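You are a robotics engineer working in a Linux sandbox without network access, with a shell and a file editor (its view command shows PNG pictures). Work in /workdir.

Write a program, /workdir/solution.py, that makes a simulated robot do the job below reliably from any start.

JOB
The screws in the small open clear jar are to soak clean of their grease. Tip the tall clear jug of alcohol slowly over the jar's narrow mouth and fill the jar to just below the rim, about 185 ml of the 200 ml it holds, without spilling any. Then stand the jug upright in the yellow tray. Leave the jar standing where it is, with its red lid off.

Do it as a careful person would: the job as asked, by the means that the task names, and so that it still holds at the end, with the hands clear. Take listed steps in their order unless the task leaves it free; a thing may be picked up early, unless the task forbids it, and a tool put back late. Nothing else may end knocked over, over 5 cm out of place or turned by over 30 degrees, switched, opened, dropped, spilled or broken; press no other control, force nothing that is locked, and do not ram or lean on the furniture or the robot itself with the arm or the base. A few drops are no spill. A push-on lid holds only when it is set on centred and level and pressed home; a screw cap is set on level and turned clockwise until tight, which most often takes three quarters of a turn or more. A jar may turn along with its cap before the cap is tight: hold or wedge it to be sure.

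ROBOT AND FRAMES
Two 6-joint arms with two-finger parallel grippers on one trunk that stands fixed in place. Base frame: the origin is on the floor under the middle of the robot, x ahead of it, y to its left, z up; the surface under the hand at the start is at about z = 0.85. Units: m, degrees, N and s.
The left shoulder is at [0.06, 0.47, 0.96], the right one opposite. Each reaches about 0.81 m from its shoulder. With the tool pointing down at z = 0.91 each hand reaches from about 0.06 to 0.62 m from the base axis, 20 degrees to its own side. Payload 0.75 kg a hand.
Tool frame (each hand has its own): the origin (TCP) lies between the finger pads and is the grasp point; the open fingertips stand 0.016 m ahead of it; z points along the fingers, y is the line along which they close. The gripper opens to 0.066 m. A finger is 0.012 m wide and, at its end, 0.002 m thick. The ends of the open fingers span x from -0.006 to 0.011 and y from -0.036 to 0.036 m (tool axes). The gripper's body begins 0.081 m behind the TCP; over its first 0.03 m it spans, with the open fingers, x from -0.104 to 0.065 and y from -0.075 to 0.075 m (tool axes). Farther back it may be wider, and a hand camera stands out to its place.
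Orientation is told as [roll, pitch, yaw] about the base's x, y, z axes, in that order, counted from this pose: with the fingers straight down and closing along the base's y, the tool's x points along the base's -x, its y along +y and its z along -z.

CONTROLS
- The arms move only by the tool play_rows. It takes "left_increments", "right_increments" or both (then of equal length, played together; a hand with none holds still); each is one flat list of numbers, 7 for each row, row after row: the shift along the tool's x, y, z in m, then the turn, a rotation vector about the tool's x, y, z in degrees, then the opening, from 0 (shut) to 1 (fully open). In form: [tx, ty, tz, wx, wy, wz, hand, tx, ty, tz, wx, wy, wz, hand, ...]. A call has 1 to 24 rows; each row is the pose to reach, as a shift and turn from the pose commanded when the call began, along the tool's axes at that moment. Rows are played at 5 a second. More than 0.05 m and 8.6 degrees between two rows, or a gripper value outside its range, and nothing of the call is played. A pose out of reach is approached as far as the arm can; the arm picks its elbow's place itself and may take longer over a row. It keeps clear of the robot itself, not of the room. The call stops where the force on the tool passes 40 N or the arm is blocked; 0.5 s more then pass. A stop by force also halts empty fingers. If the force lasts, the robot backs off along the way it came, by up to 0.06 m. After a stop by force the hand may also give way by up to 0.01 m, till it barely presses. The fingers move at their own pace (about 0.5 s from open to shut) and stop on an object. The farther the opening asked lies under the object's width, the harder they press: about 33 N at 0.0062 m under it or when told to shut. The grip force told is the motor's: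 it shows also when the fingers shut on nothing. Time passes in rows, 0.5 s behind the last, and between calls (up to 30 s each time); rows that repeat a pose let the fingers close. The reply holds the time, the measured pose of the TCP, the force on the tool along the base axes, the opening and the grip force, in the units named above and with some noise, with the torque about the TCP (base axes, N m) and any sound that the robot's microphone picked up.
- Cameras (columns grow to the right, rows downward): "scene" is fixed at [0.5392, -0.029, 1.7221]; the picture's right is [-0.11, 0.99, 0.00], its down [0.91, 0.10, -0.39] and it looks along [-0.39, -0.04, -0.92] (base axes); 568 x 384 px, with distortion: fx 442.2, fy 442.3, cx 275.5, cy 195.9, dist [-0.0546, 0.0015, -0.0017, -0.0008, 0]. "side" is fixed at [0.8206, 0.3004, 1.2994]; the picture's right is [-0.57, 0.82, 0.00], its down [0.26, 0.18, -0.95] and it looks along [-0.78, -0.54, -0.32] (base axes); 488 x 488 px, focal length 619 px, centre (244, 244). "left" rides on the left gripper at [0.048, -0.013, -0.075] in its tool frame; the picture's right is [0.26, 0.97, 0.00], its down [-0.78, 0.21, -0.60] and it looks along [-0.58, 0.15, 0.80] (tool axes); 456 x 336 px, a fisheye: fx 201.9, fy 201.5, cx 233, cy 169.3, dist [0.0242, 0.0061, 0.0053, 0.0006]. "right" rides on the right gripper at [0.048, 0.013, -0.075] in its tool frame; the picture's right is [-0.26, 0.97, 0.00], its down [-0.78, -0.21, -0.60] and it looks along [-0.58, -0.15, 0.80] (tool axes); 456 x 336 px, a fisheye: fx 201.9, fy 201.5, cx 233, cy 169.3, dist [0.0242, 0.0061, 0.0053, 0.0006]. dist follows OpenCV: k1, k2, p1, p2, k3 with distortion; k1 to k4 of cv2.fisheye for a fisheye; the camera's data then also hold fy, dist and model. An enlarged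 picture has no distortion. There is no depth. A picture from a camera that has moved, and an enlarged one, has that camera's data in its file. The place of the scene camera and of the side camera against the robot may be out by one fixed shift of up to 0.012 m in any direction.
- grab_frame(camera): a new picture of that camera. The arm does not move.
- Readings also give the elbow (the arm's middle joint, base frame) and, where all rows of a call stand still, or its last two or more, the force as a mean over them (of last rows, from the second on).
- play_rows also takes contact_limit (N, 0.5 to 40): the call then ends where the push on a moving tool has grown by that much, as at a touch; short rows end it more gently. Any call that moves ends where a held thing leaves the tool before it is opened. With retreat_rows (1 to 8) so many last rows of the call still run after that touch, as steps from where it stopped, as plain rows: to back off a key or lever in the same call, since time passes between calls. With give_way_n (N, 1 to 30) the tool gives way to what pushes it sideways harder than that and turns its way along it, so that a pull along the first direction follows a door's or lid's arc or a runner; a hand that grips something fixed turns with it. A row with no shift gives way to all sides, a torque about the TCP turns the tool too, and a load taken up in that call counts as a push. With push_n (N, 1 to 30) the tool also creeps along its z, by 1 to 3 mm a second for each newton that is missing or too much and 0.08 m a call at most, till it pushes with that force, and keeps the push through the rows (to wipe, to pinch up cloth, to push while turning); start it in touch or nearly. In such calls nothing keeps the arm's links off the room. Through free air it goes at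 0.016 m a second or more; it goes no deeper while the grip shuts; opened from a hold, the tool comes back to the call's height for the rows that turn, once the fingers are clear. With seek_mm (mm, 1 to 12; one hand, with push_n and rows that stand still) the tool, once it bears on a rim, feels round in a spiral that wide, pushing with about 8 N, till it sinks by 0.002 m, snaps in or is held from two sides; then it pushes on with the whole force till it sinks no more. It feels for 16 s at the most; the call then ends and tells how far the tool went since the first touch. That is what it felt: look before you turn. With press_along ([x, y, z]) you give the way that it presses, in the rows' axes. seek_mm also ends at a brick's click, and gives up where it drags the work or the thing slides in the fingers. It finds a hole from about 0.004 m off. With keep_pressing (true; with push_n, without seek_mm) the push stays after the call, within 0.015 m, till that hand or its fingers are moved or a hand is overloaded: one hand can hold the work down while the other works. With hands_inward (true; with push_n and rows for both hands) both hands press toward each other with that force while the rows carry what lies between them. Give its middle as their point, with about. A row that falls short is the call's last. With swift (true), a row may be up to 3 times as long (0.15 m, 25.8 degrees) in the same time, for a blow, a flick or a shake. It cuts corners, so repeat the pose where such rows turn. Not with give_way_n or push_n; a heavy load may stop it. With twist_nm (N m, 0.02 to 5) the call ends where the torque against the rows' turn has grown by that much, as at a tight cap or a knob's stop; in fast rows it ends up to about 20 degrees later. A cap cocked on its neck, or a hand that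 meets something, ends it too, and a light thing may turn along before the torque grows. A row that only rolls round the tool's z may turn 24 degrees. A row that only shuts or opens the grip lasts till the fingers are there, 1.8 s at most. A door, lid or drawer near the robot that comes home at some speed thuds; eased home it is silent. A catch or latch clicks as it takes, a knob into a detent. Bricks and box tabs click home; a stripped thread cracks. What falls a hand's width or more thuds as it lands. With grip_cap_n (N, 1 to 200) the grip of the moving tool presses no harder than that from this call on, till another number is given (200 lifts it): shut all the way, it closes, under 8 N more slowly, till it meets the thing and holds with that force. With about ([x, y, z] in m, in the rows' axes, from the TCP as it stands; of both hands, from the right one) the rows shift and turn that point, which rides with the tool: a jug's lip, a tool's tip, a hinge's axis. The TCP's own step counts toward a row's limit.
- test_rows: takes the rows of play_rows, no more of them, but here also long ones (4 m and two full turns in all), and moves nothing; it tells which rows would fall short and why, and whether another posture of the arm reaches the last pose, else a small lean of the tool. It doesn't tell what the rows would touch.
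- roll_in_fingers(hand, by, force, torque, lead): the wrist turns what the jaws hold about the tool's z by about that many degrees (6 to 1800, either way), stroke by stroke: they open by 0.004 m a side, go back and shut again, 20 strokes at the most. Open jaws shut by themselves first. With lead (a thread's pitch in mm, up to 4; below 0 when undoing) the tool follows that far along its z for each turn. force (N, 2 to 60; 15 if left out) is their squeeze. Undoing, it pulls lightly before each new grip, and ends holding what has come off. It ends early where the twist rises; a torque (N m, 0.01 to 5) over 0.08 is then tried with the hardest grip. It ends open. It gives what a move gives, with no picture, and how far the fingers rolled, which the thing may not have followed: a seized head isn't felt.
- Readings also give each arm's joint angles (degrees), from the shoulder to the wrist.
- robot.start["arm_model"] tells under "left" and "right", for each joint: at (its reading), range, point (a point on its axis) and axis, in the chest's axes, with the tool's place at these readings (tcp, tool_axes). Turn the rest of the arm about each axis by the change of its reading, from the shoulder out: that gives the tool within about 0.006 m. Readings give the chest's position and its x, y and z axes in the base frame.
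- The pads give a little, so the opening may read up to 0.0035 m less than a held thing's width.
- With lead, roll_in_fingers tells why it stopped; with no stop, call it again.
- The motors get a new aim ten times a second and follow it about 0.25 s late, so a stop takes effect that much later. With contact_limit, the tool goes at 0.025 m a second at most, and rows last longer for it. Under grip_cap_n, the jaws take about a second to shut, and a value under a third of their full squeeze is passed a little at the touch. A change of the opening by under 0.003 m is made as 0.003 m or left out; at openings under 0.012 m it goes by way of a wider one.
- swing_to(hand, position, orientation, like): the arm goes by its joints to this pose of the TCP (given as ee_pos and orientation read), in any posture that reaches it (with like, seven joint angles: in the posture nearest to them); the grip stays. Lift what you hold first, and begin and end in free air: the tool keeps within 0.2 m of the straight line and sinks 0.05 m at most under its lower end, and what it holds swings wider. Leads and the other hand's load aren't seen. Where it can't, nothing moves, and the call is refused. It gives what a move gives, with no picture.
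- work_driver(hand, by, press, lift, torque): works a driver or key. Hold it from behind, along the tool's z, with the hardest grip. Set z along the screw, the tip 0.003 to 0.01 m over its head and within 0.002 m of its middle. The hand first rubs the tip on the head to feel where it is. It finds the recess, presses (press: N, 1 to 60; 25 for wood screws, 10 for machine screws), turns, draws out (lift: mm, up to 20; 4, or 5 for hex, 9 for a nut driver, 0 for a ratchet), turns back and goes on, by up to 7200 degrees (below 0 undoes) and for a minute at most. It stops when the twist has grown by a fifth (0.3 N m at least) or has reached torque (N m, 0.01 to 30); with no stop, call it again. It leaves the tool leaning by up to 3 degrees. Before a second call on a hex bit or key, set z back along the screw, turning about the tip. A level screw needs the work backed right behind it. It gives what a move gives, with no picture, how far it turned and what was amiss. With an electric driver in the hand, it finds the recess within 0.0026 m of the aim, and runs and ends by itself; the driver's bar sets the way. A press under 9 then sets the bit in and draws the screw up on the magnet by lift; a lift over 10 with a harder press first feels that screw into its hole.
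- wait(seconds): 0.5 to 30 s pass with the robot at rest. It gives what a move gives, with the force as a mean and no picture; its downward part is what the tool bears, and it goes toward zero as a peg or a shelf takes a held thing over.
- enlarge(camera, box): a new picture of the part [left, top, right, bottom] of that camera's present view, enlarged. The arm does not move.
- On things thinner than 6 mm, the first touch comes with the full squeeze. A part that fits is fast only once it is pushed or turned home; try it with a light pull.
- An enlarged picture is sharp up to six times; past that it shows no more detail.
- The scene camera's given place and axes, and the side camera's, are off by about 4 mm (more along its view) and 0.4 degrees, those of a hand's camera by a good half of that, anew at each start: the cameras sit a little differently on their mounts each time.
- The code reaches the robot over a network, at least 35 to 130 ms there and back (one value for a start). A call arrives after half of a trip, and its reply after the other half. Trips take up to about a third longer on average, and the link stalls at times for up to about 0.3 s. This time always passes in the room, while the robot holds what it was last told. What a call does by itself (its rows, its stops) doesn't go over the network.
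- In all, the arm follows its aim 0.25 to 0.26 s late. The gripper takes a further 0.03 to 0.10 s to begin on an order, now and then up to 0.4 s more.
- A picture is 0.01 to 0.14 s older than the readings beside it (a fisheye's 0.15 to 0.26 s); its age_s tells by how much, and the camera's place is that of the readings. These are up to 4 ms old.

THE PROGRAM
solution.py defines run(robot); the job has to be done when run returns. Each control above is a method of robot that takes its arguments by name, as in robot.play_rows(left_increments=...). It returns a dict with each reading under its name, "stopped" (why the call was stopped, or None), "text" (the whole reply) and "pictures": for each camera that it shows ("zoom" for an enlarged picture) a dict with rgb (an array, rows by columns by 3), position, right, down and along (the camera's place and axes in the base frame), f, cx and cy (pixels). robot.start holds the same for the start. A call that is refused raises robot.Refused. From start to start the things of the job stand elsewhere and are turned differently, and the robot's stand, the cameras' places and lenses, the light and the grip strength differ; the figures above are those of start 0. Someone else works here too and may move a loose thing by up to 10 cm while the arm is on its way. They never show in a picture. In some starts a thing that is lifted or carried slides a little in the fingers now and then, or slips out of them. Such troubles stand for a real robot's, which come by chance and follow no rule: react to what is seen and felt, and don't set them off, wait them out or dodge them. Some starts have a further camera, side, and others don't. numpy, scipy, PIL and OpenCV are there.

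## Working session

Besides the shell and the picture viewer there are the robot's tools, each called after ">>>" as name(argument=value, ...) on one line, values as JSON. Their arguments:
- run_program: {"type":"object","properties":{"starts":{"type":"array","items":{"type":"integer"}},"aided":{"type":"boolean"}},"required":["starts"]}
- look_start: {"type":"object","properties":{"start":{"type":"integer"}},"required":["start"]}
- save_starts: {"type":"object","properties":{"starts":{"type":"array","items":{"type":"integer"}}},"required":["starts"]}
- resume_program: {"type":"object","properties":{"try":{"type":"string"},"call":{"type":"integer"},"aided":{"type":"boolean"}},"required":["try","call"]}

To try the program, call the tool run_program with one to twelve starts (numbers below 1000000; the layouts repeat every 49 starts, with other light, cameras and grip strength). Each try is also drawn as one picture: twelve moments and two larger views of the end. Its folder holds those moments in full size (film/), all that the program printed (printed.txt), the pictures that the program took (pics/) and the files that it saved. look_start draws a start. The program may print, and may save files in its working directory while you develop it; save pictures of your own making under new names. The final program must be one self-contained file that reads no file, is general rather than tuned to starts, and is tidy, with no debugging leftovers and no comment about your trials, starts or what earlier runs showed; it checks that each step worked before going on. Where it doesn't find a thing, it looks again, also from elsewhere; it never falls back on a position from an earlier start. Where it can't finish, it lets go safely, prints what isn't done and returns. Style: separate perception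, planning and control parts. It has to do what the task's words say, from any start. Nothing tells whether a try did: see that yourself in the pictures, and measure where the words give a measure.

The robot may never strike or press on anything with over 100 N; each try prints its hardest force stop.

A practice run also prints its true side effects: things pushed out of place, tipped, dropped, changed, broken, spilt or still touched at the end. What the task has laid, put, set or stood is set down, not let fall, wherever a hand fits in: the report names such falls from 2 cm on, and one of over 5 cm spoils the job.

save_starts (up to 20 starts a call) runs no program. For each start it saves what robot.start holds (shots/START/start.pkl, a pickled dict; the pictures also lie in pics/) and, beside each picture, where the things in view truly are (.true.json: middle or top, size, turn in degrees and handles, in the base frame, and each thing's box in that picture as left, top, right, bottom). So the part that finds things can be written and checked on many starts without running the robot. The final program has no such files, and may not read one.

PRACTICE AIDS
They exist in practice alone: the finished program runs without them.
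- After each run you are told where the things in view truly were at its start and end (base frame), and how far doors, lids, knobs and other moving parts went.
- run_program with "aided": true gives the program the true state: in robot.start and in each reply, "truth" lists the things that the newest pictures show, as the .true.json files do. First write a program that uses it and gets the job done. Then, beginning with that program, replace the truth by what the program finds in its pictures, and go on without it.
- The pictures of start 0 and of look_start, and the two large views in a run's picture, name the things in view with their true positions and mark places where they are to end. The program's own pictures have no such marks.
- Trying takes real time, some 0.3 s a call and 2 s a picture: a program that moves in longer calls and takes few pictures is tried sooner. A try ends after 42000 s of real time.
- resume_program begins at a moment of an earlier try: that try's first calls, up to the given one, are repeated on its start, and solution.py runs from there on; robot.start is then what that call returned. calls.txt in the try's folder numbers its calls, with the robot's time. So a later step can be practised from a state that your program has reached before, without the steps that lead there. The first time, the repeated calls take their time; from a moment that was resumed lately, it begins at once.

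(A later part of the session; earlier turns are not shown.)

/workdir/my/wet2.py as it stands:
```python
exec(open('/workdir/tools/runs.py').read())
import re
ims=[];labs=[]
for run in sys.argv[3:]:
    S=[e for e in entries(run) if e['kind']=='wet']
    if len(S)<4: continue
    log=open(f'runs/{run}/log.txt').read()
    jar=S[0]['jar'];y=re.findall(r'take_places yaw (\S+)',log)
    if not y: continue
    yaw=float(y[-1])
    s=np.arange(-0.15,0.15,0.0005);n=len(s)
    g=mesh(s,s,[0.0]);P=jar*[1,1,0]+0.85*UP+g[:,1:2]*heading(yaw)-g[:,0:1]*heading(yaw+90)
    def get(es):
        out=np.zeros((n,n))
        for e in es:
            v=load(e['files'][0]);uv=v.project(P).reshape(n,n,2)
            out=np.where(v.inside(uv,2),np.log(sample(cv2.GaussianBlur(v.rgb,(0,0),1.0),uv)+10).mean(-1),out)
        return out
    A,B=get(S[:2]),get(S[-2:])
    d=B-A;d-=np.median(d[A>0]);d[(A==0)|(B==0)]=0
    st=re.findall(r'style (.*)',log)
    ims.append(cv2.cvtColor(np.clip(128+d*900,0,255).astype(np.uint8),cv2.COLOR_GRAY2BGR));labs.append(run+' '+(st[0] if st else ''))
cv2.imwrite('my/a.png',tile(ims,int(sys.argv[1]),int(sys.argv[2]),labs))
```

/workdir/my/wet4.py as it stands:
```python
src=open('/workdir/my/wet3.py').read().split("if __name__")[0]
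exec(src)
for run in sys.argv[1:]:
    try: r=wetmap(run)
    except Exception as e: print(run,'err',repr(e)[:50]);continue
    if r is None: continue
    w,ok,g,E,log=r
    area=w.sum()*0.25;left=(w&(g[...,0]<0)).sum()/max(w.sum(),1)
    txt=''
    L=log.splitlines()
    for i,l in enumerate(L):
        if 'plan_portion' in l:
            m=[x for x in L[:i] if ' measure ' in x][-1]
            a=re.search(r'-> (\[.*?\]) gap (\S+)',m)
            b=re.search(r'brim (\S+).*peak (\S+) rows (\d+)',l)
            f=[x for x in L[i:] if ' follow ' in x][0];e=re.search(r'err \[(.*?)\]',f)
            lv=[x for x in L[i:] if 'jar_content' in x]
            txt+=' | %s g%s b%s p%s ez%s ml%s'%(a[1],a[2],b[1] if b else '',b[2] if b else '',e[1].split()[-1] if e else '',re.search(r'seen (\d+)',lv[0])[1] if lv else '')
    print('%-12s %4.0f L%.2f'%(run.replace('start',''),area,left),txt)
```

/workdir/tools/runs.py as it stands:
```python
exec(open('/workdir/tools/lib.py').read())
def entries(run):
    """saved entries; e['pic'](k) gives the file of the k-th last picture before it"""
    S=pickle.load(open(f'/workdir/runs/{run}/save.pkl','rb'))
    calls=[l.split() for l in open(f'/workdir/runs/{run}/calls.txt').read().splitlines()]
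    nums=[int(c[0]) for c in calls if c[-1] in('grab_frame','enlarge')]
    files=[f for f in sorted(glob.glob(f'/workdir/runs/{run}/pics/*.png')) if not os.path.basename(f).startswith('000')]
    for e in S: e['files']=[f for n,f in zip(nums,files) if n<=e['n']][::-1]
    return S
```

>>> run_program(starts=[6,28,17,34,22,26,38,3,37,33,24,35], aided=true)

```text
start 6: the program ran to its end; ended at 93 s after 87 calls; force stops 0; side effects: none; picture: runs/020_start6/film.png
truly, at the start (base frame, m): alcohol jug middle [0.42, -0.307, 0.91], turned -24.0 degrees; screw jar middle [0.453, -0.137, 0.891], turned -153.0 degrees; kitting tray floor top [0.275, -0.243, 0.853], turned -90.0 degrees; kitting tray middle [0.275, -0.243, 0.865], turned -90.0 degrees; cable lug middle [0.562, 0.505, 0.856], turned -78.0 degrees; lid middle [0.35, 0.2, 0.857], turned -90.0 degrees; cable lug middle [0.55, 0.58, 0.856], turned -90.0 degrees; hub bearing middle [0.56, 0.31, 0.875], slid to 0.0 (shut 0.0, open 0.006); power bank middle [0.55, -0.32, 0.86], turned 10.0 degrees; wheel hub middle [0.56, 0.31, 0.861], turned -90.0 degrees
truly, at the end (base frame, m): alcohol jug middle [0.275, -0.237, 0.914], turned -24.0 degrees; screw jar middle [0.453, -0.137, 0.891], turned -153.0 degrees; kitting tray floor top [0.275, -0.243, 0.853], turned -90.0 degrees; kitting tray middle [0.275, -0.243, 0.865], turned -90.0 degrees; lid middle [0.35, 0.2, 0.857], turned -90.0 degrees; cable lug middle [0.562, 0.505, 0.856], turned -78.0 degrees; cable lug middle [0.55, 0.58, 0.856], turned -90.0 degrees; battery drawer middle [0.39, -0.371, 0.743], slid to 0.0 (shut 0.0, open 0.32)
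truly, parts that move: hub bearing slides from 0 (shut) to 6 (open) mm: 0 at the start, 0 to 0 on the way, 0 at the end; battery drawer slides from 0 (shut) to 320 (open) mm: 0 at the start, 0 to 0 on the way, 0 at the end; load stand ram slides from 0 (shut) to 60 (open) mm: -0 at the start, -0 to -0 on the way, -0 at the end; load stand lever turns from 0 (shut) to 75 (open) degrees: -0 at the start, -0 to -0 on the way, -0 at the end; wheel drawer slides from 0 (shut) to 320 (open) mm: 0 at the start, 0 to 0 on the way, 0 at the end; load stand zero button slides from 0 (shut) to 3 (open) mm: -0 at the start, -0 to -0 on the way, -0 at the end; frame drawer slides from 0 (shut) to 320 (open) mm: 0 at the start, 0 to 0 on the way, 0 at the end; arbor press ram slides from 0 (shut) to 60 (open) mm: -0 at the start, -0 to -0 on the way, -0 at the end
Done: the jar holds about 189 ml and the jug stands in the tray.

start 28: the program ran to its end; ended at 199 s after 162 calls; force stops 0; side effects: none; picture: runs/020_start28/film.png
truly, at the start (base frame, m): alcohol jug middle [0.401, -0.178, 0.91], turned -134.0 degrees; screw jar middle [0.479, 0.173, 0.891], turned 74.0 degrees; kitting tray floor top [0.319, 0.043, 0.853], turned 69.0 degrees; kitting tray middle [0.319, 0.043, 0.865], turned 69.0 degrees; lid middle [0.35, 0.3, 0.857], turned -90.0 degrees; test cube middle [0.55, 0.15, 0.865], turned -80.0 degrees; power bank middle [0.56, -0.07, 0.86], turned -10.0 degrees; test cube middle [0.58, 0.08, 0.865], turned -105.0 degrees; power bank middle [0.55, -0.22, 0.86], turned 10.0 degrees; hub bearing middle [0.58, 0.325, 0.875], slid to 0.0 (shut 0.0, open 0.006)
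truly, at the end (base frame, m): alcohol jug middle [0.32, 0.043, 0.914], turned -44.0 degrees; screw jar middle [0.479, 0.173, 0.891], turned 75.0 degrees; kitting tray floor top [0.319, 0.043, 0.853], turned 69.0 degrees; lid middle [0.35, 0.3, 0.857], turned -90.0 degrees; hub bearing middle [0.56, 0.41, 0.875], slid to 0.0 (shut 0.0, open 0.006); wheel hub middle [0.56, 0.41, 0.861], turned -90.0 degrees
truly, parts that move: hub bearing slides from 0 (shut) to 6 (open) mm: 0 at the start, 0 to 0 on the way, 0 at the end; battery drawer slides from 0 (shut) to 320 (open) mm: 0 at the start, 0 to 0 on the way, 0 at the end; wheel drawer slides from 0 (shut) to 320 (open) mm: 0 at the start, 0 to 0 on the way, 0 at the end; load stand ram slides from 0 (shut) to 60 (open) mm: -0 at the start, -0 to -0 on the way, -0 at the end; load stand zero button slides from 0 (shut) to 3 (open) mm: -0 at the start, -0 to -0 on the way, -0 at the end; frame drawer slides from 0 (shut) to 320 (open) mm: 0 at the start, 0 to 0 on the way, 0 at the end; arbor press ram slides from 0 (shut) to 60 (open) mm: -0 at the start, -0 to -0 on the way, -0 at the end; load stand lever turns from 0 (shut) to 75 (open) degrees: -0 at the start, -0 to -0 on the way, -0 at the end
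Done: the jar holds about 188 ml and the jug stands in the tray.

start 17: the program ran to its end; ended at 152 s after 122 calls; force stops 0; side effects: none; picture: runs/020_start17/film.png
truly, at the start (base frame, m): alcohol jug middle [0.482, 0.003, 0.91], turned 162.0 degrees; screw jar middle [0.449, 0.124, 0.891], turned -2.0 degrees; kitting tray floor top [0.325, 0.055, 0.853], turned -90.0 degrees; kitting tray middle [0.325, 0.055, 0.865], turned -90.0 degrees; power bank middle [0.61, 0.13, 0.86], turned -10.0 degrees; battery drawer middle [0.44, -0.071, 0.743], slid to 0.0 (shut 0.0, open 0.32); lid middle [0.4, 0.5, 0.857], turned -90.0 degrees; power bank middle [0.6, -0.02, 0.86], turned 10.0 degrees; test cube middle [0.6, 0.35, 0.865], turned -80.0 degrees; test cube middle [0.63, 0.28, 0.865], turned -105.0 degrees
truly, at the end (base frame, m): alcohol jug middle [0.326, 0.053, 0.914], turned 162.0 degrees; screw jar middle [0.449, 0.124, 0.891], turned -2.0 degrees; kitting tray floor top [0.325, 0.055, 0.853], turned -90.0 degrees; lid middle [0.4, 0.5, 0.857], turned -90.0 degrees
truly, parts that move: battery drawer slides from 0 (shut) to 320 (open) mm: 0 at the start, 0 to 0 on the way, 0 at the end; hub bearing slides from 0 (shut) to 6 (open) mm: 0 at the start, 0 to 0 on the way, 0 at the end; arbor press ram slides from 0 (shut) to 60 (open) mm: -0 at the start, -0 to -0 on the way, -0 at the end; arbor press lever turns from 0 (shut) to 75 (open) degrees: -0 at the start, -0 to -0 on the way, -0 at the end; load stand ram slides from 0 (shut) to 60 (open) mm: -0 at the start, -0 to -0 on the way, -0 at the end; wheel drawer slides from 0 (shut) to 320 (open) mm: 0 at the start, 0 to 0 on the way, 0 at the end;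 load stand zero button slides from 0 (shut) to 3 (open) mm: -0 at the start, -0 to -0 on the way, -0 at the end; load stand lever turns from 0 (shut) to 75 (open) degrees: -0 at the start, -0 to -0 on the way, -0 at the end
Done: the jar holds about 188 ml and the jug stands in the tray.

start 34: the program ran to its end; ended at 158 s after 124 calls; force stops 0; side effects: none; picture: runs/020_start34/film.png
truly, at the start (base frame, m): alcohol jug middle [0.343, -0.148, 0.91], turned -176.0 degrees; screw jar middle [0.417, 0.133, 0.891], turned 35.0 degrees; kitting tray floor top [0.278, 0.02, 0.853], turned 91.0 degrees; kitting tray middle [0.278, 0.02, 0.865], turned 91.0 degrees; lid middle [0.35, 0.25, 0.857], turned -90.0 degrees; test cube middle [0.55, 0.1, 0.865], turned -80.0 degrees; power bank middle [0.56, -0.12, 0.86], turned -10.0 degrees; test cube middle [0.58, 0.03, 0.865], turned -105.0 degrees; hub bearing middle [0.58, 0.275, 0.875], slid to 0.0 (shut 0.0, open 0.006); power bank middle [0.55, -0.27, 0.86], turned 10.0 degrees; wheel hub middle [0.58, 0.275, 0.861], turned -90.0 degrees
truly, at the end (base frame, m): alcohol jug middle [0.281, 0.012, 0.914], turned -117.0 degrees; screw jar middle [0.417, 0.133, 0.891], turned 35.0 degrees; kitting tray floor top [0.278, 0.02, 0.853], turned 91.0 degrees; lid middle [0.35, 0.25, 0.857], turned -90.0 degrees; hub bearing middle [0.56, 0.36, 0.875], slid to 0.0 (shut 0.0, open 0.006); cable lug middle [0.562, 0.555, 0.856], turned -78.0 degrees; wheel hub middle [0.56, 0.36, 0.861], turned -90.0 degrees
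truly, parts that move: hub bearing slides from 0 (shut) to 6 (open) mm: 0 at the start, 0 to 0 on the way, 0 at the end; battery drawer slides from 0 (shut) to 320 (open) mm: 0 at the start, 0 to 0 on the way, 0 at the end; wheel drawer slides from 0 (shut) to 320 (open) mm: 0 at the start, 0 to 0 on the way, 0 at the end; load stand zero button slides from 0 (shut) to 3 (open) mm: -0 at the start, -0 to -0 on the way, -0 at the end; frame drawer slides from 0 (shut) to 320 (open) mm: 0 at the start, 0 to 0 on the way, 0 at the end; arbor press ram slides from 0 (shut) to 60 (open) mm: -0 at the start, -0 to -0 on the way, -0 at the end; load stand ram slides from 0 (shut) to 60 (open) mm: -0 at the start, -0 to -0 on the way, -0 at the end; load stand lever turns from 0 (shut) to 75 (open) degrees: -0 at the start, -0 to -0 on the way, -0 at the end
Done: the jar holds about 184 ml and the jug stands in the tray.

start 22: the program ran to its end; ended at 204 s after 163 calls; force stops 0; side effects: none; picture: runs/020_start22/film.png
truly, at the start (base frame, m): alcohol jug middle [0.471, -0.259, 0.91], turned -110.0 degrees; screw jar middle [0.468, 0.1, 0.891], turned -99.0 degrees; kitting tray floor top [0.407, -0.09, 0.853], turned 18.0 degrees; kitting tray middle [0.407, -0.09, 0.865], turned 18.0 degrees; lid middle [0.4, 0.25, 0.857], turned -90.0 degrees; hub bearing middle [0.61, 0.36, 0.875], slid to 0.0 (shut 0.0, open 0.006); cable lug middle [0.612, 0.555, 0.856], turned -78.0 degrees; wheel hub middle [0.61, 0.36, 0.861], turned -90.0 degrees; cable lug middle [0.6, 0.63, 0.856], turned -90.0 degrees; hub bearing middle [0.63, 0.275, 0.875], slid to 0.0 (shut 0.0, open 0.006); wheel hub middle [0.63, 0.275, 0.861], turned -90.0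 degrees; power bank middle [0.6, -0.27, 0.86], turned 10.0 degrees; power bank middle [0.61, -0.12, 0.86], turned -10.0 degrees; battery drawer middle [0.44, -0.321, 0.743], slid to 0.0 (shut 0.0, open 0.32)
truly, at the end (base frame, m): alcohol jug middle [0.405, -0.093, 0.914], turned -94.0 degrees; screw jar middle [0.468, 0.1, 0.891], turned -99.0 degrees; kitting tray floor top [0.407, -0.09, 0.853], turned 18.0 degrees; lid middle [0.4, 0.25, 0.857], turned -90.0 degrees
truly, parts that move: hub bearing slides from 0 (shut) to 6 (open) mm: 0 at the start, 0 to 0 on the way, 0 at the end; battery drawer slides from 0 (shut) to 320 (open) mm: 0 at the start, 0 to 0 on the way, 0 at the end; load stand ram slides from 0 (shut) to 60 (open) mm: -0 at the start, -0 to -0 on the way, -0 at the end; wheel drawer slides from 0 (shut) to 320 (open) mm: 0 at the start, 0 to 0 on the way, 0 at the end; load stand lever turns from 0 (shut) to 75 (open) degrees: -0 at the start, -0 to -0 on the way, -0 at the end; load stand zero button slides from 0 (shut) to 3 (open) mm: -0 at the start, -0 to -0 on the way, -0 at the end; arbor press ram slides from 0 (shut) to 60 (open) mm: -0 at the start, -0 to -0 on the way, -0 at the end; arbor press lever turns from 0 (shut) to 75 (open) degrees: -0 at the start, -0 to -0 on the way, -0 at the end
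A step failed, because the jug is not where it stood
Done: the jar holds about 189 ml and the jug stands in the tray.

start 26: the program ran to its end; ended at 130 s after 119 calls; force stops 0; side effects: none; picture: runs/020_start26/film.png
truly, at the start (base frame, m): alcohol jug middle [0.453, -0.231, 0.91], turned 89.0 degrees; screw jar middle [0.457, -0.109, 0.891], turned 58.0 degrees; kitting tray floor top [0.275, -0.155, 0.853], turned -90.0 degrees; hub bearing middle [0.56, 0.36, 0.875], slid to 0.0 (shut 0.0, open 0.006); cable lug middle [0.562, 0.555, 0.856], turned -78.0 degrees; wheel hub middle [0.56, 0.36, 0.861], turned -90.0 degrees; lid middle [0.35, 0.25, 0.857], turned -90.0 degrees; cable lug middle [0.55, 0.63, 0.856], turned -90.0 degrees; power bank middle [0.55, -0.27, 0.86], turned 10.0 degrees; hub bearing middle [0.58, 0.275, 0.875], slid to 0.0 (shut 0.0, open 0.006); wheel hub middle [0.58, 0.275, 0.861], turned -90.0 degrees; kitting tray middle [0.275, -0.155, 0.865], turned -90.0 degrees; crimper ram middle [0.78, 0.42, 1.014], slid to -0.0 (shut 0.0, open 0.047); battery drawer middle [0.39, -0.321, 0.743], slid to 0.0 (shut 0.0, open 0.32); crimper lever middle [0.806, 0.377, 1.125], turned to -0.0 degrees (shut 0.0, open 75.0); power bank middle [0.56, -0.12, 0.86], turned -10.0 degrees
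truly, at the end (base frame, m): alcohol jug middle [0.272, -0.155, 0.914], turned 117.0 degrees; screw jar middle [0.457, -0.109, 0.891], turned 58.0 degrees; kitting tray floor top [0.275, -0.155, 0.853], turned -90.0 degrees; lid middle [0.35, 0.25, 0.857], turned -90.0 degrees; kitting tray middle [0.275, -0.155, 0.865], turned -90.0 degrees; hub bearing middle [0.56, 0.36, 0.875], slid to 0.0 (shut 0.0, open 0.006); cable lug middle [0.562, 0.555, 0.856], turned -78.0 degrees; wheel hub middle [0.56, 0.36, 0.861], turned -90.0 degrees
truly, parts that move: hub bearing slides from 0 (shut) to 6 (open) mm: 0 at the start, 0 to 0 on the way, 0 at the end; crimper ram slides from 0 (shut) to 47 (open) mm: -0 at the start, -0 to -0 on the way, -0 at the end; battery drawer slides from 0 (shut) to 320 (open) mm: 0 at the start, 0 to 0 on the way, 0 at the end; crimper lever turns from 0 (shut) to 75 (open) degrees: -0 at the start, -0 to -0 on the way, -0 at the end; load stand lever turns from 0 (shut) to 75 (open) degrees: -0 at the start, -0 to -0 on the way, -0 at the end; load stand zero button slides from 0 (shut) to 3 (open) mm: -0 at the start, -0 to -0 on the way, -0 at the end; wheel drawer slides from 0 (shut) to 320 (open) mm: 0 at the start, 0 to 0 on the way, 0 at the end; load stand ram slides from 0 (shut) to 60 (open) mm: -0 at the start, -0 to -0 on the way, -0 at the end
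A step failed, because the jug has slid too far in the fingers
Done: the jar holds about 184 ml and the jug stands in the tray.

start 38: the program ran to its end; ended at 255 s after 203 calls; force stops 0; side effects: none; picture: runs/020_start38/film.png
truly, at the start (base frame, m): alcohol jug middle [0.429, -0.179, 0.91], turned -87.0 degrees; screw jar middle [0.502, 0.183, 0.891], turned -31.0 degrees; kitting tray floor top [0.321, -0.004, 0.853], turned 88.0 degrees; kitting tray middle [0.321, -0.004, 0.865], turned 88.0 degrees; lid middle [0.4, 0.25, 0.857], turned -90.0 degrees; test cube middle [0.6, 0.1, 0.865], turned -80.0 degrees; test cube middle [0.63, 0.03, 0.865], turned -105.0 degrees; power bank middle [0.61, -0.12, 0.86], turned -10.0 degrees
truly, at the end (base frame, m): alcohol jug middle [0.32, -0.009, 0.914], turned -102.0 degrees; screw jar middle [0.501, 0.184, 0.891], turned -31.0 degrees; kitting tray floor top [0.321, -0.004, 0.853], turned 88.0 degrees; lid middle [0.4, 0.25, 0.857], turned -90.0 degrees
truly, parts that move: battery drawer slides from 0 (shut) to 320 (open) mm: 0 at the start, 0 to 0 on the way, 0 at the end; wheel drawer slides from 0 (shut) to 320 (open) mm: 0 at the start, 0 to 0 on the way, 0 at the end; load stand zero button slides from 0 (shut) to 3 (open) mm: -0 at the start, -0 to -0 on the way, -0 at the end; load stand ram slides from 0 (shut) to 60 (open) mm: -0 at the start, -0 to -0 on the way, -0 at the end; frame drawer slides from 0 (shut) to 320 (open) mm: 0 at the start, 0 to 0 on the way, 0 at the end; hub bearing slides from 0 (shut) to 6 (open) mm: 0 at the start, 0 to 0 on the way, 0 at the end; arbor press ram slides from 0 (shut) to 60 (open) mm: -0 at the start, -0 to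 -0 on the way, -0 at the end; arbor press lever turns from 0 (shut) to 75 (open) degrees: -0 at the start, -0 to -0 on the way, -0 at the end
Done: the jar holds about 181 ml and the jug stands in the tray.

start 3: the program ran to its end; ended at 199 s after 154 calls; force stops 0; side effects: none; picture: runs/020_start3/film.png
truly, at the start (base frame, m): alcohol jug middle [0.423, -0.183, 0.91], turned 179.0 degrees; screw jar middle [0.468, 0.099, 0.891], turned 122.0 degrees; kitting tray floor top [0.281, -0.109, 0.853], turned 95.0 degrees; kitting tray middle [0.281, -0.109, 0.865], turned 95.0 degrees; lid middle [0.35, 0.25, 0.857], turned -90.0 degrees; power bank middle [0.55, -0.27, 0.86], turned 10.0 degrees; power bank middle [0.56, -0.12, 0.86], turned -10.0 degrees; test cube middle [0.55, 0.1, 0.865], turned -80.0 degrees; test cube middle [0.58, 0.03, 0.865], turned -105.0 degrees; battery drawer middle [0.39, -0.321, 0.743], slid to 0.0 (shut 0.0, open 0.32); hub bearing middle [0.58, 0.275, 0.875], slid to 0.0 (shut 0.0, open 0.006)
truly, at the end (base frame, m): alcohol jug middle [0.282, -0.11, 0.914], turned -129.0 degrees; screw jar middle [0.468, 0.099, 0.891], turned 122.0 degrees; kitting tray floor top [0.281, -0.108, 0.853], turned 95.0 degrees; lid middle [0.35, 0.25, 0.857], turned -90.0 degrees; hub bearing middle [0.56, 0.36, 0.875], slid to 0.0 (shut 0.0, open 0.006); cable lug middle [0.562, 0.555, 0.856], turned -78.0 degrees; wheel hub middle [0.56, 0.36, 0.861], turned -90.0 degrees
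truly, parts that move: battery drawer slides from 0 (shut) to 320 (open) mm: 0 at the start, 0 to 0 on the way, 0 at the end; hub bearing slides from 0 (shut) to 6 (open) mm: 0 at the start, 0 to 0 on the way, 0 at the end; load stand ram slides from 0 (shut) to 60 (open) mm: -0 at the start, -0 to -0 on the way, -0 at the end; load stand zero button slides from 0 (shut) to 3 (open) mm: -0 at the start, -0 to -0 on the way, -0 at the end; wheel drawer slides from 0 (shut) to 320 (open) mm: 0 at the start, 0 to 0 on the way, 0 at the end; load stand lever turns from 0 (shut) to 75 (open) degrees: -0 at the start, -0 to -0 on the way, -0 at the end; arbor press ram slides from 0 (shut) to 60 (open) mm: -0 at the start, -0 to -0 on the way, -0 at the end; arbor press lever turns from 0 (shut) to 75 (open) degrees: -0 at the start, -0 to -0 on the way, -0 at the end
Done: the jar holds about 185 ml and the jug stands in the tray.

start 37: the program ran to its end; ended at 212 s after 161 calls; force stops 0; side effects: none; picture: runs/020_start37/film.png
truly, at the start (base frame, m): alcohol jug middle [0.438, -0.101, 0.91], turned 7.0 degrees; screw jar middle [0.47, 0.074, 0.891], turned 177.0 degrees; kitting tray floor top [0.275, -0.063, 0.853], turned -90.0 degrees; lid middle [0.35, 0.15, 0.857], turned -90.0 degrees; kitting tray middle [0.275, -0.063, 0.865], turned -90.0 degrees; power bank middle [0.56, -0.22, 0.86], turned -10.0 degrees; test cube middle [0.55, 0.0, 0.865], turned -80.0 degrees; hub bearing middle [0.58, 0.175, 0.875], slid to 0.0 (shut 0.0, open 0.006); test cube middle [0.58, -0.07, 0.865], turned -105.0 degrees; hub bearing middle [0.56, 0.26, 0.875], slid to 0.0 (shut 0.0, open 0.006); wheel hub middle [0.58, 0.175, 0.861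], turned -90.0 degrees; power bank middle [0.55, -0.37, 0.86], turned 10.0 degrees; wheel hub middle [0.56, 0.26, 0.861], turned -90.0 degrees
truly, at the end (base frame, m): alcohol jug middle [0.269, -0.033, 0.914], turned -14.0 degrees; screw jar middle [0.47, 0.074, 0.891], turned 177.0 degrees; kitting tray floor top [0.275, -0.063, 0.853], turned -90.0 degrees; cable lug middle [0.55, 0.53, 0.856], turned -90.0 degrees; battery drawer middle [0.39, -0.421, 0.743], slid to 0.0 (shut 0.0, open 0.32); cable lug middle [0.562, 0.455, 0.856], turned -78.0 degrees; power bank middle [0.55, -0.37, 0.86], turned 10.0 degrees; lid middle [0.35, 0.15, 0.857], turned -90.0 degrees
truly, parts that move: hub bearing slides from 0 (shut) to 6 (open) mm: 0 at the start, 0 to 0 on the way, 0 at the end; battery drawer slides from 0 (shut) to 320 (open) mm: 0 at the start, 0 to 0 on the way, 0 at the end; arbor press ram slides from 0 (shut) to 60 (open) mm: -0 at the start, -0 to -0 on the way, -0 at the end; load stand ram slides from 0 (shut) to 60 (open) mm: -0 at the start, -0 to -0 on the way, -0 at the end; arbor press lever turns from 0 (shut) to 75 (open) degrees: -0 at the start, -0 to -0 on the way, -0 at the end; load stand zero button slides from 0 (shut) to 3 (open) mm: -0 at the start, -0 to -0 on the way, -0 at the end; crimper ram slides from 0 (shut) to 47 (open) mm: -0 at the start, -0 to -0 on the way, -0 at the end; crimper lever turns from 0 (shut) to 75 (open) degrees: -0 at the start, -0 to -0 on the way, -0 at the end
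Done: the jar holds about 187 ml and the jug stands in the tray.

start 33: the program ran to its end; ended at 92 s after 86 calls; force stops 0; side effects: none; picture: runs/020_start33/film.png
truly, at the start (base frame, m): alcohol jug middle [0.439, -0.272, 0.91], turned 138.0 degrees; screw jar middle [0.383, 0.02, 0.891], turned 122.0 degrees; kitting tray floor top [0.275, -0.165, 0.853], turned -90.0 degrees; kitting tray middle [0.275, -0.165, 0.865], turned -90.0 degrees; lid middle [0.35, 0.25, 0.857], turned -90.0 degrees; power bank middle [0.55, -0.27, 0.86], turned 10.0 degrees; hub bearing middle [0.56, 0.36, 0.875], slid to 0.0 (shut 0.0, open 0.006); cable lug middle [0.562, 0.555, 0.856], turned -78.0 degrees; wheel hub middle [0.56, 0.36, 0.861], turned -90.0 degrees; cable lug middle [0.55, 0.63, 0.856], turned -90.0 degrees; battery drawer middle [0.39, -0.321, 0.743], slid to 0.0 (shut 0.0, open 0.32)
truly, at the end (base frame, m): alcohol jug middle [0.273, -0.162, 0.914], turned 177.0 degrees; screw jar middle [0.383, 0.02, 0.891], turned 122.0 degrees; kitting tray floor top [0.275, -0.165, 0.853], turned -90.0 degrees; lid middle [0.35, 0.25, 0.857], turned -90.0 degrees; kitting tray middle [0.275, -0.165, 0.865], turned -90.0 degrees; hub bearing middle [0.56, 0.36, 0.875], slid to 0.0 (shut 0.0, open 0.006); cable lug middle [0.562, 0.555, 0.856], turned -78.0 degrees; wheel hub middle [0.56, 0.36, 0.861], turned -90.0 degrees
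truly, parts that move: hub bearing slides from 0 (shut) to 6 (open) mm: 0 at the start, 0 to 0 on the way, 0 at the end; battery drawer slides from 0 (shut) to 320 (open) mm: 0 at the start, 0 to 0 on the way, 0 at the end; load stand ram slides from 0 (shut) to 60 (open) mm: -0 at the start, -0 to -0 on the way, -0 at the end; load stand lever turns from 0 (shut) to 75 (open) degrees: -0 at the start, -0 to -0 on the way, -0 at the end; wheel drawer slides from 0 (shut) to 320 (open) mm: 0 at the start, 0 to 0 on the way, 0 at the end; load stand zero button slides from 0 (shut) to 3 (open) mm: -0 at the start, -0 to -0 on the way, -0 at the end; frame drawer slides from 0 (shut) to 320 (open) mm: 0 at the start, 0 to 0 on the way, 0 at the end; crimper ram slides from 0 (shut) to 47 (open) mm: -0 at the start, -0 to -0 on the way, -0 at the end
Done: the jar holds about 184 ml and the jug stands in the tray.

start 24: the program ran to its end; ended at 101 s after 85 calls; force stops 0; side effects: none; picture: runs/020_start24/film.png
truly, at the start (base frame, m): alcohol jug middle [0.416, -0.123, 0.91], turned 173.0 degrees; screw jar middle [0.464, 0.04, 0.891], turned 168.0 degrees; kitting tray floor top [0.275, -0.113, 0.853], turned -90.0 degrees; kitting tray middle [0.275, -0.113, 0.865], turned -90.0 degrees; lid middle [0.35, 0.25, 0.857], turned -90.0 degrees; test cube middle [0.55, 0.1, 0.865], turned -80.0 degrees; power bank middle [0.55, -0.27, 0.86], turned 10.0 degrees; power bank middle [0.56, -0.12, 0.86], turned -10.0 degrees; test cube middle [0.58, 0.03, 0.865], turned -105.0 degrees; battery drawer middle [0.39, -0.321, 0.743], slid to 0.0 (shut 0.0, open 0.32)
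truly, at the end (base frame, m): alcohol jug middle [0.277, -0.108, 0.914], turned -170.0 degrees; screw jar middle [0.464, 0.04, 0.891], turned 168.0 degrees; kitting tray floor top [0.275, -0.113, 0.853], turned -90.0 degrees; lid middle [0.35, 0.25, 0.857], turned -90.0 degrees; hub bearing middle [0.56, 0.36, 0.875], slid to 0.0 (shut 0.0, open 0.006); cable lug middle [0.562, 0.555, 0.856], turned -78.0 degrees
truly, parts that move: battery drawer slides from 0 (shut) to 320 (open) mm: 0 at the start, 0 to 0 on the way, 0 at the end; hub bearing slides from 0 (shut) to 6 (open) mm: 0 at the start, 0 to 0 on the way, 0 at the end; load stand ram slides from 0 (shut) to 60 (open) mm: -0 at the start, -0 to -0 on the way, -0 at the end; load stand zero button slides from 0 (shut) to 3 (open) mm: -0 at the start, -0 to -0 on the way, -0 at the end; load stand lever turns from 0 (shut) to 75 (open) degrees: -0 at the start, -0 to -0 on the way, -0 at the end; wheel drawer slides from 0 (shut) to 320 (open) mm: 0 at the start, 0 to 0 on the way, 0 at the end; arbor press ram slides from 0 (shut) to 60 (open) mm: -0 at the start, -0 to -0 on the way, -0 at the end; arbor press lever turns from 0 (shut) to 75 (open) degrees: -0 at the start, -0 to -0 on the way, -0 at the end
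Done: the jar holds about 192 ml and the jug stands in the tray.

start 35: the program ran to its end; ended at 207 s after 166 calls; force stops 0; side effects: none; picture: runs/020_start35/film.png
truly, at the start (base frame, m): alcohol jug middle [0.443, -0.109, 0.91], turned 16.0 degrees; screw jar middle [0.413, 0.108, 0.891], turned -120.0 degrees; kitting tray floor top [0.275, 0.005, 0.853], turned -90.0 degrees; kitting tray middle [0.275, 0.005, 0.865], turned -90.0 degrees; lid middle [0.35, 0.25, 0.857], turned -90.0 degrees; test cube middle [0.55, 0.1, 0.865], turned -80.0 degrees; power bank middle [0.56, -0.12, 0.86], turned -10.0 degrees; test cube middle [0.58, 0.03, 0.865], turned -105.0 degrees; power bank middle [0.55, -0.27, 0.86], turned 10.0 degrees; hub bearing middle [0.58, 0.275, 0.875], slid to 0.0 (shut 0.0, open 0.006); wheel hub middle [0.58, 0.275, 0.861], turned -90.0 degrees
truly, at the end (base frame, m): alcohol jug middle [0.265, -0.002, 0.914], turned 96.0 degrees; screw jar middle [0.413, 0.108, 0.891], turned -120.0 degrees; kitting tray floor top [0.275, 0.005, 0.853], turned -90.0 degrees; lid middle [0.35, 0.25, 0.857], turned -90.0 degrees; hub bearing middle [0.56, 0.36, 0.875], slid to 0.0 (shut 0.0, open 0.006); cable lug middle [0.562, 0.555, 0.856], turned -78.0 degrees; wheel hub middle [0.56, 0.36, 0.861], turned -90.0 degrees
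truly, parts that move: hub bearing slides from 0 (shut) to 6 (open) mm: 0 at the start, 0 to 0 on the way, 0 at the end; load stand ram slides from 0 (shut) to 60 (open) mm: -0 at the start, -0 to -0 on the way, -0 at the end; battery drawer slides from 0 (shut) to 320 (open) mm: 0 at the start, 0 to 0 on the way, 0 at the end; load stand lever turns from 0 (shut) to 75 (open) degrees: -0 at the start, -0 to -0 on the way, -0 at the end; arbor press ram slides from 0 (shut) to 60 (open) mm: -0 at the start, -0 to -0 on the way, -0 at the end; wheel drawer slides from 0 (shut) to 320 (open) mm: 0 at the start, 0 to 0 on the way, 0 at the end; load stand zero button slides from 0 (shut) to 3 (open) mm: -0 at the start, -0 to -0 on the way, -0 at the end; crimper lever turns from 0 (shut) to 75 (open) degrees: -0 at the start, -0 to -0 on the way, -0 at the end
Done: the jar holds about 180 ml and the jug stands in the tray.
```

```bash
cd /workdir; for s in 6 28 17 34 22 26 38 3 37 33 24 35; do echo "== $s"; grep -E "style|plan_leg|SETBACK|measure|plan_portion|jar_content|reach_for|end real" runs/020_start$s/log.txt | cut -c1-215 | sed 's/([0-9.]*s)//' | awk '/measure/{n++; if(n<3) next} {print}'; done
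```

```text
== 6
  0.0 #0 style 2
  3.4 #7 plan_leg right lean 0 pours True tray True cost 0.4 
 11.7 #11 reach_for offset [ 10.2 -15.5  -0.2] errors [ 2.1  0.2  0.4 -4.8 -0.1  0.2] 
 43.6 #45 measure 1 exp [  0.7   0.3  23.2  45.6] obs [ -0.2  -2.6  24.4  44.4] q0.70 -> [  0.2  -0.2  23.6  45.5] gap 0.6 hand -1.0 above 0.3 46.0 q0.56 true 45 
 43.6 #45 plan_portion V 291 brim 52.3 start 45.5 peak 70.2 rows 18 amount 115 
 48.4 #50 jar_content expected 114 seen 122 level -22.5 clear 0.34 
 48.4 #53 measure 1 exp [  0.4   0.5  17.7  58.9] obs [ -0.6  -3.9  18.9  58.7] q0.72 -> [ -0.1   0.0  17.6  59.2] gap 3.7 hand -1.0 above 0.7 59.8 q0.52 true 59 
 48.4 #53 plan_portion V 177 brim 63.6 start 59.2 peak 76.1 rows 14 amount 63 
 53.2 #58 jar_content expected 187 seen 189 level 8.5 clear 0.40 
 91.8 #87 end real 5100
== 28
  0.0 #0 style 2
  9.0 #7 plan_leg right lean 20 pours False tray False cost 4.3 
 17.8 #11 reach_for offset [-0.9 -6.6 -0.9] errors [ 0.4  0.1  0.1  0.9 -0.2 -0.3] 
 54.8 #44 plan_leg left lean 30 pours False tray False cost 2.6 
 66.4 #49 reach_for offset [0.2 4.3 0.7] errors [-0.3  0.6  0.5  4.7  3.7 -3.5] 
107.2 #84 plan_leg left lean 0 pours True tray True cost 0.3 
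114.0 #88 reach_for offset [-9.7 -6.7  0.9] errors [-1.5  0.8  0.5  4.9  3.3 -3.1] 
146.1 #120 measure 1 exp [  1.5  -0.6  24.7  46.4] obs [  0.8   1.2  26.4  44.9] q0.65 -> [  1.1  -0.6  25.8  46.2] gap 2.1 hand 1.0 above -1.6 46.7 q0.46 true 46 
146.1 #120 plan_portion V 285 brim 53.1 start 46.2 peak 70.8 rows 18 amount 115 
150.9 #125 jar_content expected 115 seen 103 level -29.0 clear 0.23 
150.9 #128 measure 1 exp [  1.0  -0.2  16.4  58.9] obs [  0.7   4.9  17.7  58.3] q0.70 -> [  1.4   0.1  16.0  59.0] gap 1.4 hand 2.0 above -1.3 59.5 q0.54 true 59 
150.9 #128 plan_portion V 172 brim 64.0 start 59.0 peak 78.7 rows 15 amount 82 
156.1 #133 jar_content expected 185 seen 188 level 8.0 clear 0.27 
197.5 #162 end real 5254
== 17
  0.0 #0 style 2
  8.3 #7 plan_leg left lean 30 pours False tray False cost 2.7 
 20.6 #12 reach_for offset [-5.  -5.9 -0.5] errors [ 1.4 -0.3 -0.3 -4.7  2.8 -0.4] 
 57.4 #45 plan_leg left lean 0 pours True tray True cost 0.4 
 66.1 #49 reach_for offset [-8.2 -1.6 -0.9] errors [ 1.5 -0.2 -0.5 -5.4  3.3  0.8] 
 97.9 #81 measure 1 exp [  0.7  -1.2  22.9  51.6] obs [  0.1   3.5  25.0  50.9] q0.73 -> [  0.6  -0.6  23.6  51.5] gap 4.0 hand 1.0 above -1.5 51.7 q0.52 true 51 
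 97.9 #81 plan_portion V 234 brim 58.2 start 51.5 peak 75.7 rows 18 amount 115 
102.9 #86 jar_content expected 115 seen 106 level -28.0 clear 0.38 
102.9 #89 measure 1 exp [  0.5   0.6  12.2  64.2] obs [  0.5   4.9  12.4  63.9] q0.71 -> [  1.0   0.4  10.9  64.1] gap -0.3 hand 2.0 above -0.8 64.2 q0.51 true 64 
102.9 #89 plan_portion V 123 brim 68.9 start 64.1 peak 84.0 rows 16 amount 79 
108.5 #94 jar_content expected 185 seen 188 level 8.0 clear 0.44 
149.5 #122 end real 2701
== 34
  0.0 #0 style 2
  8.8 #7 plan_leg right lean 20 pours False tray False cost 3.1 
 18.1 #11 reach_for offset [ 5.7 -8.5 -0.7] errors [ 1.2  0.2  0.3  1.2 -2.7 -0.2] 
 52.2 #42 plan_leg left lean 10 pours True tray True cost 1.2 
 64.3 #47 reach_for offset [-0.1 -6.5 -0.4] errors [ 0.4  0.3  0.4 -0.4  3.7  0.6] 
100.0 #80 measure 1 exp [  3.5  -0.6  25.2  47.8] obs [  4.0   0.1  25.2  48.1] q0.63 -> [  3.7  -0.7  24.9  47.6] gap 0.5 hand - above -0.8 47.1 q0.48 true 48 
100.0 #80 plan_portion V 274 brim 54.3 start 47.6 peak 71.9 rows 18 amount 115 
105.0 #85 jar_content expected 115 seen 113 level -25.5 clear 0.59 
105.0 #88 measure 1 exp [  2.8  -1.2  16.5  60.3] obs [  1.3  -1.6  15.9  61.1] q0.64 -> [  1.6  -1.1  16.1  60.2] gap 2.0 hand - above -1.1 59.6 q0.48 true 60 
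105.0 #88 plan_portion V 163 brim 64.9 start 60.2 peak 78.5 rows 14 amount 72 
109.9 #93 jar_content expected 185 seen 184 level 6.0 clear 0.62 
156.8 #124 end real 5563
== 22
  0.0 #0 style 2
  6.0 #7 plan_leg right lean 20 pours False tray False cost 4.4 
 14.8 #11 reach_for offset [-11.5   1.1  -0.6] errors [-0.4  0.1  0.1 -0.8  1.1 -2.2] 
 51.0 #41 plan_leg left lean 0 pours True tray False cost 2.7 
 59.9 #44 reach_for SETBACK the jug is not where it stood
 66.7 #51 plan_leg left lean 10 pours True tray False cost 3.3 
 76.8 #55 reach_for offset [ 0.4 14.2 -0.2] errors [-0.9  0.2  0.2  4.8 -1.7  1. ] 
108.3 #89 measure 1 exp [  1.0  -1.2  25.1  44.6] obs [  1.5  -0.1  25.2  44.8] q0.58 -> [  2.3  -1.7  24.5  44.7] gap -0.6 hand -3.0 above 0.2 44.4 q0.32 true 44 
108.3 #89 plan_portion V 301 brim 51.1 start 44.7 peak 69.2 rows 19 amount 115 
113.6 #94 jar_content expected 115 seen 107 level -27.5 clear 0.45 
113.6 #97 measure 1 exp [  0.3  -1.4  17.1  57.4] obs [  0.1   0.7  17.1  57.3] q0.60 -> [  1.1  -1.3  16.3  57.3] gap 1.0 hand -2.5 above 1.3 56.9 q0.45 true 57 
113.6 #97 plan_portion V 191 brim 62.3 start 57.3 peak 76.1 rows 15 amount 78 
118.7 #102 jar_content expected 185 seen 189 level 8.5 clear 0.49 
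155.2 #126 plan_leg right lean 10 pours False tray True cost 0.2 
166.9 #131 reach_for offset [-9.7  2.6 -1.5] errors [-0.6  0.1  0.1  0.4  0.7 -5.8] 
202.6 #163 end real 3514
== 26
  0.0 #0 style 2
  4.2 #7 plan_leg right lean 0 pours True tray True cost 0.4 
 13.0 #11 reach_for offset [-7.7 -1.9 -0.3] errors [-0.3  0.3  0.3  0.1  0.5 -0.5] 
 42.2 #41 plan_leg right lean 0 pours True tray True cost 0.4 
 51.1 #45 reach_for offset [-7.9 -2.  -0.5] errors [-0.3  0.4  0.3  0.1  0.6 -0.7] 
 80.4 #77 measure 1 exp [ -0.2   0.6  26.1  43.1] obs [ -2.3  -4.5  29.0  42.8] q0.70 -> [ -1.4   0.2  27.4  43.1] gap 3.0 hand -1.5 above 1.3 43.3 q0.51 true 43 
 80.4 #77 plan_portion V 311 brim 49.8 start 43.1 peak 68.2 rows 19 amount 115 
 85.6 #82 jar_content expected 115 seen 120 level -23.0 clear 0.38 
 85.6 #85 measure 1 exp [  0.9  -0.0  22.2  56.9] obs [  0.9 -14.4  25.9  56.3] q0.62 -> [  2.6  -1.1  21.6  56.8] gap 4.4 hand -2.5 above 0.1 57.0 q0.48 true 57 
 85.6 #85 plan_portion V 200 brim 61.4 start 56.8 peak 73.8 rows 14 amount 65 
 90.9 #90 jar_content expected 186 seen 184 level 5.5 clear 0.41 
129.2 #119 end real 5155
== 38
  0.0 #0 style 1
  8.9 #7 plan_leg right lean 20 pours False tray False cost 4.9 
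 18.4 #11 reach_for offset [13.6 -4.3  0.2] errors [ 1.7  0.1  0.2 -1.8 -3.9 -0.8] 
 55.9 #46 plan_leg right lean 20 pours False tray False cost 4.9 
 66.3 #50 reach_for offset [18.3 -9.9  0.2] errors [ 0.9  0.2  0.2 -2.8 -4.2  0.7] 
100.3 #82 plan_leg left lean 30 pours False tray False cost 4.1 
112.0 #87 reach_for offset [ 4.7 -2.  -0.2] errors [-0.3 -0.   0.   3.8  1.8 -0.8] 
148.2 #120 plan_leg left lean 0 pours True tray True cost 0.4 
155.8 #124 reach_for offset [ 1.8 -3.7 -1.6] errors [-0.8 -0.  -0.   4.3  1.6 -1.5] 
189.5 #158 measure 1 exp [  1.4  -1.4  27.2  42.8] obs [  1.7  -4.9  25.3  43.1] q0.55 -> [  1.3  -1.5  26.4  42.6] gap 0.1 hand -2.0 above -1.0 42.3 q0.47 true 43 
189.5 #158 plan_portion V 314 brim 49.5 start 42.6 peak 65.8 rows 24 amount 115 
195.7 #163 jar_content expected 100 seen 95 level -31.5 clear 0.22 
195.7 #166 measure 1 exp [  1.7   1.2  20.0  54.4] obs [  3.4   2.9  21.2  53.9] q0.58 -> [  3.6   0.6  20.6  54.6] gap 1.6 hand 0.5 above 0.4 55.0 q0.54 true 54 
195.7 #166 plan_portion V 214 brim 60.1 start 54.6 peak 74.3 rows 21 amount 90 
202.2 #171 jar_content expected 185 seen 181 level 4.0 clear 0.27 
253.1 #203 end real 5863
== 3
  0.0 #0 style 1
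  8.3 #7 plan_leg right lean 20 pours False tray False cost 3.9 
 17.7 #11 reach_for offset [ 0.7  3.9 -0.2] errors [-0.5  0.1  0.1  0.4 -0.6  2.3] 
 56.7 #43 plan_leg left lean 0 pours True tray False cost 2.2 
 67.0 #47 reach_for offset [-12.    3.9  -0.7] errors [ 0.8  0.2  0.2 -3.4  0.4  0.2] 
101.3 #81 measure 1 exp [  1.8  -0.4  26.3  46.2] obs [  0.4   5.4  29.4  45.4] q0.75 -> [  1.3   0.2  27.8  46.3] gap 3.5 hand 0.0 above 0.1 46.9 q0.49 true 46 
101.3 #81 plan_portion V 288 brim 52.7 start 46.3 peak 69.2 rows 24 amount 115 
107.7 #86 jar_content expected 110 seen 109 level -27.0 clear 0.36 
107.7 #89 measure 1 exp [  3.0   1.4  20.1  58.0] obs [  2.7   9.7  21.7  57.5] q0.76 -> [  3.6   1.9  19.2  58.3] gap 2.8 hand 0.5 above 2.5 58.9 q0.57 true 58 
107.7 #89 plan_portion V 177 brim 63.6 start 58.3 peak 76.7 rows 20 amount 76 
114.1 #94 jar_content expected 185 seen 185 level 6.5 clear 0.39 
153.1 #119 plan_leg right lean 20 pours False tray True cost 0.3 
164.5 #124 reach_for offset [-2.8  6.9 -0.1] errors [ 0.   0.1  0.1 -0.3 -0.4  4. ] 
197.5 #154 end real 6213
== 37
  0.0 #0 style 1
  8.0 #7 plan_leg right lean 10 pours False tray False cost 5.3 
 18.3 #11 reach_for offset [-10.1  -0.6  -1.2] errors [-0.8  0.3  0.2  0.8  0.4  0.2] 
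 56.5 #42 plan_leg left lean 30 pours False tray False cost 3.0 
 68.4 #47 reach_for offset [-6.9  4.8  0.4] errors [ 0.3  0.1  0.  -0.6 -2.3  0.7] 
102.3 #78 plan_leg left lean 0 pours True tray True cost 0.7 
110.7 #82 reach_for offset [-8.7 -3.1  1.8] errors [ 0.3  0.   0.5 -2.  -2.6  2.9] 
143.5 #116 measure 1 exp [  0.5  -1.0  23.6  50.2] obs [  0.4   1.0  24.9  50.1] q0.72 -> [  0.8  -1.0  24.1  50.1] gap 3.5 hand -1.5 above -0.8 50.1 q0.56 true 50 
143.5 #116 plan_portion V 250 brim 56.8 start 50.1 peak 73.1 rows 24 amount 115 
149.9 #121 jar_content expected 113 seen 122 level -22.5 clear 0.37 
149.9 #124 measure 1 exp [  1.9   2.2  18.4  61.8] obs [  0.1   9.5  20.4  61.9] q0.65 -> [  0.9   2.3  17.8  62.3] gap 5.0 hand 1.5 above 2.3 62.8 q0.57 true 62 
149.9 #124 plan_portion V 134 brim 67.8 start 62.3 peak 79.9 rows 19 amount 63 
156.2 #129 jar_content expected 185 seen 187 level 7.5 clear 0.37 
209.9 #161 end real 5872
== 33
  0.0 #0 style 1
  3.3 #7 plan_leg right lean 10 pours True tray True cost 0.7 
 11.3 #11 reach_for offset [ 1.4 12.5 -0.5] errors [-1.   0.1  0.2  2.4 -2.5  0.9] 
 43.3 #45 measure 1 exp [  1.4   1.1  25.0  48.7] obs [  0.5   3.0  25.9  48.5] q0.69 -> [  1.5   0.7  25.0  48.6] gap 2.7 hand 3.0 above -1.0 48.5 q0.53 true 48 
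 43.3 #45 plan_portion V 266 brim 55.2 start 48.6 peak 71.5 rows 24 amount 115 
 49.2 #50 jar_content expected 113 seen 119 level -23.5 clear 0.36 
 49.2 #53 measure 1 exp [ -0.2   2.0  18.7  61.0] obs [ -0.6   5.4  20.3  60.7] q0.67 -> [  0.7   2.5  19.1  60.5] gap 5.3 hand 5.0 above 1.0 59.9 q0.54 true 60 
 49.2 #53 plan_portion V 156 brim 65.6 start 60.5 peak 77.8 rows 18 amount 66 
 54.6 #58 jar_content expected 184 seen 184 level 6.0 clear 0.37 
 91.1 #86 end real 4944
== 24
  0.0 #0 style 1
  8.6 #7 plan_leg right lean 20 pours True tray True cost 3.9 
 18.8 #11 reach_for offset [-8.9  0.1 -0.4] errors [-0.8  0.1  0.1  2.4 -1.6  1.1] 
 49.8 #45 measure 1 exp [ -2.0   0.2  27.8  42.3] obs [ -3.4  -4.7  29.5  42.4] q0.55 -> [ -1.1   0.4  27.6  42.3] gap 2.5 hand 0.5 above 1.4 42.5 q0.40 true 42 
 49.8 #45 plan_portion V 317 brim 49.2 start 42.3 peak 65.4 rows 24 amount 115 
 55.9 #50 jar_content expected 99 seen 88 level -34.0 clear 0.28 
 55.9 #53 measure 1 exp [  2.2   0.1  22.3  54.2] obs [ -0.0  -4.3  24.4  54.0] q0.53 -> [  1.9   0.2  22.8  54.2] gap 4.3 hand 0.5 above 0.5 54.4 q0.50 true 54 
 55.9 #53 plan_portion V 217 brim 59.9 start 54.2 peak 74.8 rows 22 amount 97 
 63.2 #58 jar_content expected 185 seen 192 level 10.5 clear 0.21 
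 99.2 #85 end real 5250
== 35
  0.0 #0 style 1
  8.9 #7 plan_leg right lean 10 pours False tray False cost 4.0 
 18.6 #11 reach_for offset [ 8.7 -1.2 -1.4] errors [ 0.9 -0.   0.  -1.7 -1.3  0.2] 
 54.9 #44 plan_leg left lean 30 pours False tray False cost 2.9 
 66.2 #49 reach_for offset [ 1.2  2.  -0.2] errors [-0.2  0.2  0.2  0.8  1.4 -1.4] 
104.2 #84 plan_leg left lean 0 pours True tray True cost 0.5 
111.1 #88 reach_for offset [ 0.1  0.1 -0.3] errors [-0.5  0.2  0.4  0.9  0.7 -1.8] 
150.9 #124 measure 1 exp [  3.3  -1.3  28.0  45.7] obs [  2.9  -3.6  27.4  46.0] q0.67 -> [  4.0  -1.1  28.4  45.7] gap 1.7 hand - above -0.9 45.5 q0.54 true 45 
150.9 #124 plan_portion V 290 brim 52.5 start 45.7 peak 68.8 rows 24 amount 115 
156.8 #129 jar_content expected 107 seen 107 level -27.5 clear 0.49 
156.8 #132 measure 1 exp [  2.7  -1.0  19.7  57.4] obs [  1.5  -4.1  18.7  57.8] q0.65 -> [  2.8  -1.1  19.9  57.4] gap 3.2 hand - above -1.0 57.3 q0.53 true 57 
156.8 #132 plan_portion V 184 brim 62.9 start 57.4 peak 76.1 rows 20 amount 78 
162.7 #137 jar_content expected 185 seen 180 level 3.0 clear 0.59 
205.3 #166 end real 5626
```

```bash
cd /workdir; python my/wet2.py 4 380 020_start{6,28,17,34,22,26,38,3,37,33,24,35}; python my/wet4.py 020_start{6,28,17,34,22,26,38,3,37,33,24,35} 2>&1 | cut -c1-200
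```

```text
020_6         822 L0.35  | [  0.2  -0.2  23.6  45.5] g0.6 b52.3 p70.2 ez0.4 ml122 | [ -0.1   0.0  17.6  59.2] g3.7 b63.6 p76.1 ez0.7 ml189
020_28        557 L0.70  | [  1.1  -0.6  25.8  46.2] g2.1 b53.1 p70.8 ez-1.2 ml103 | [  1.4   0.1  16.0  59.0] g1.4 b64.0 p78.7 ez0.6 ml188
020_17        440 L0.77  | [  0.6  -0.6  23.6  51.5] g4.0 b58.2 p75.7 ez-2.8 ml106 | [  1.0   0.4  10.9  64.1] g-0.3 b68.9 p84.0 ez1.9 ml188
020_34        811 L0.77  | [  3.7  -0.7  24.9  47.6] g0.5 b54.3 p71.9 ez0.7 ml113 | [  1.6  -1.1  16.1  60.2] g2.0 b64.9 p78.5 ez1.5 ml184
020_22        507 L0.41  | [  2.3  -1.7  24.5  44.7] g-0.6 b51.1 p69.2 ez-0.4 ml107 | [  1.1  -1.3  16.3  57.3] g1.0 b62.3 p76.1 ez2.2 ml189
020_26        507 L0.27  | [ -1.4   0.2  27.4  43.1] g3.0 b49.8 p68.2 ez4.8 ml120 | [  2.6  -1.1  21.6  56.8] g4.4 b61.4 p73.8 ez1.9 ml184
020_38        390 L0.51  | [  1.3  -1.5  26.4  42.6] g0.1 b49.5 p65.8 ez-0.1 ml95 | [  3.6   0.6  20.6  54.6] g1.6 b60.1 p74.3 ez2.8 ml181
020_3        1122 L0.46  | [  1.3   0.2  27.8  46.3] g3.5 b52.7 p69.2 ez1. ml109 | [  3.6   1.9  19.2  58.3] g2.8 b63.6 p76.7 ez0. ml185
020_37        506 L0.55  | [  0.8  -1.0  24.1  50.1] g3.5 b56.8 p73.1 ez0.9 ml122 | [  0.9   2.3  17.8  62.3] g5.0 b67.8 p79.9 ez2.5 ml187
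020_33        238 L0.22  | [  1.5   0.7  25.0  48.6] g2.7 b55.2 p71.5 ez2.2 ml119 | [  0.7   2.5  19.1  60.5] g5.3 b65.6 p77.8 ez1.7 ml184
020_24        777 L0.36  | [ -1.1   0.4  27.6  42.3] g2.5 b49.2 p65.4 ez-0.9 ml88 | [  1.9   0.2  22.8  54.2] g4.3 b59.9 p74.8 ez2.8 ml192
020_35        783 L0.46  | [  4.0  -1.1  28.4  45.7] g1.7 b52.5 p68.8 ez0.9 ml107 | [  2.8  -1.1  19.9  57.4] g3.2 b62.9 p76.1 ez1.1 ml180
```

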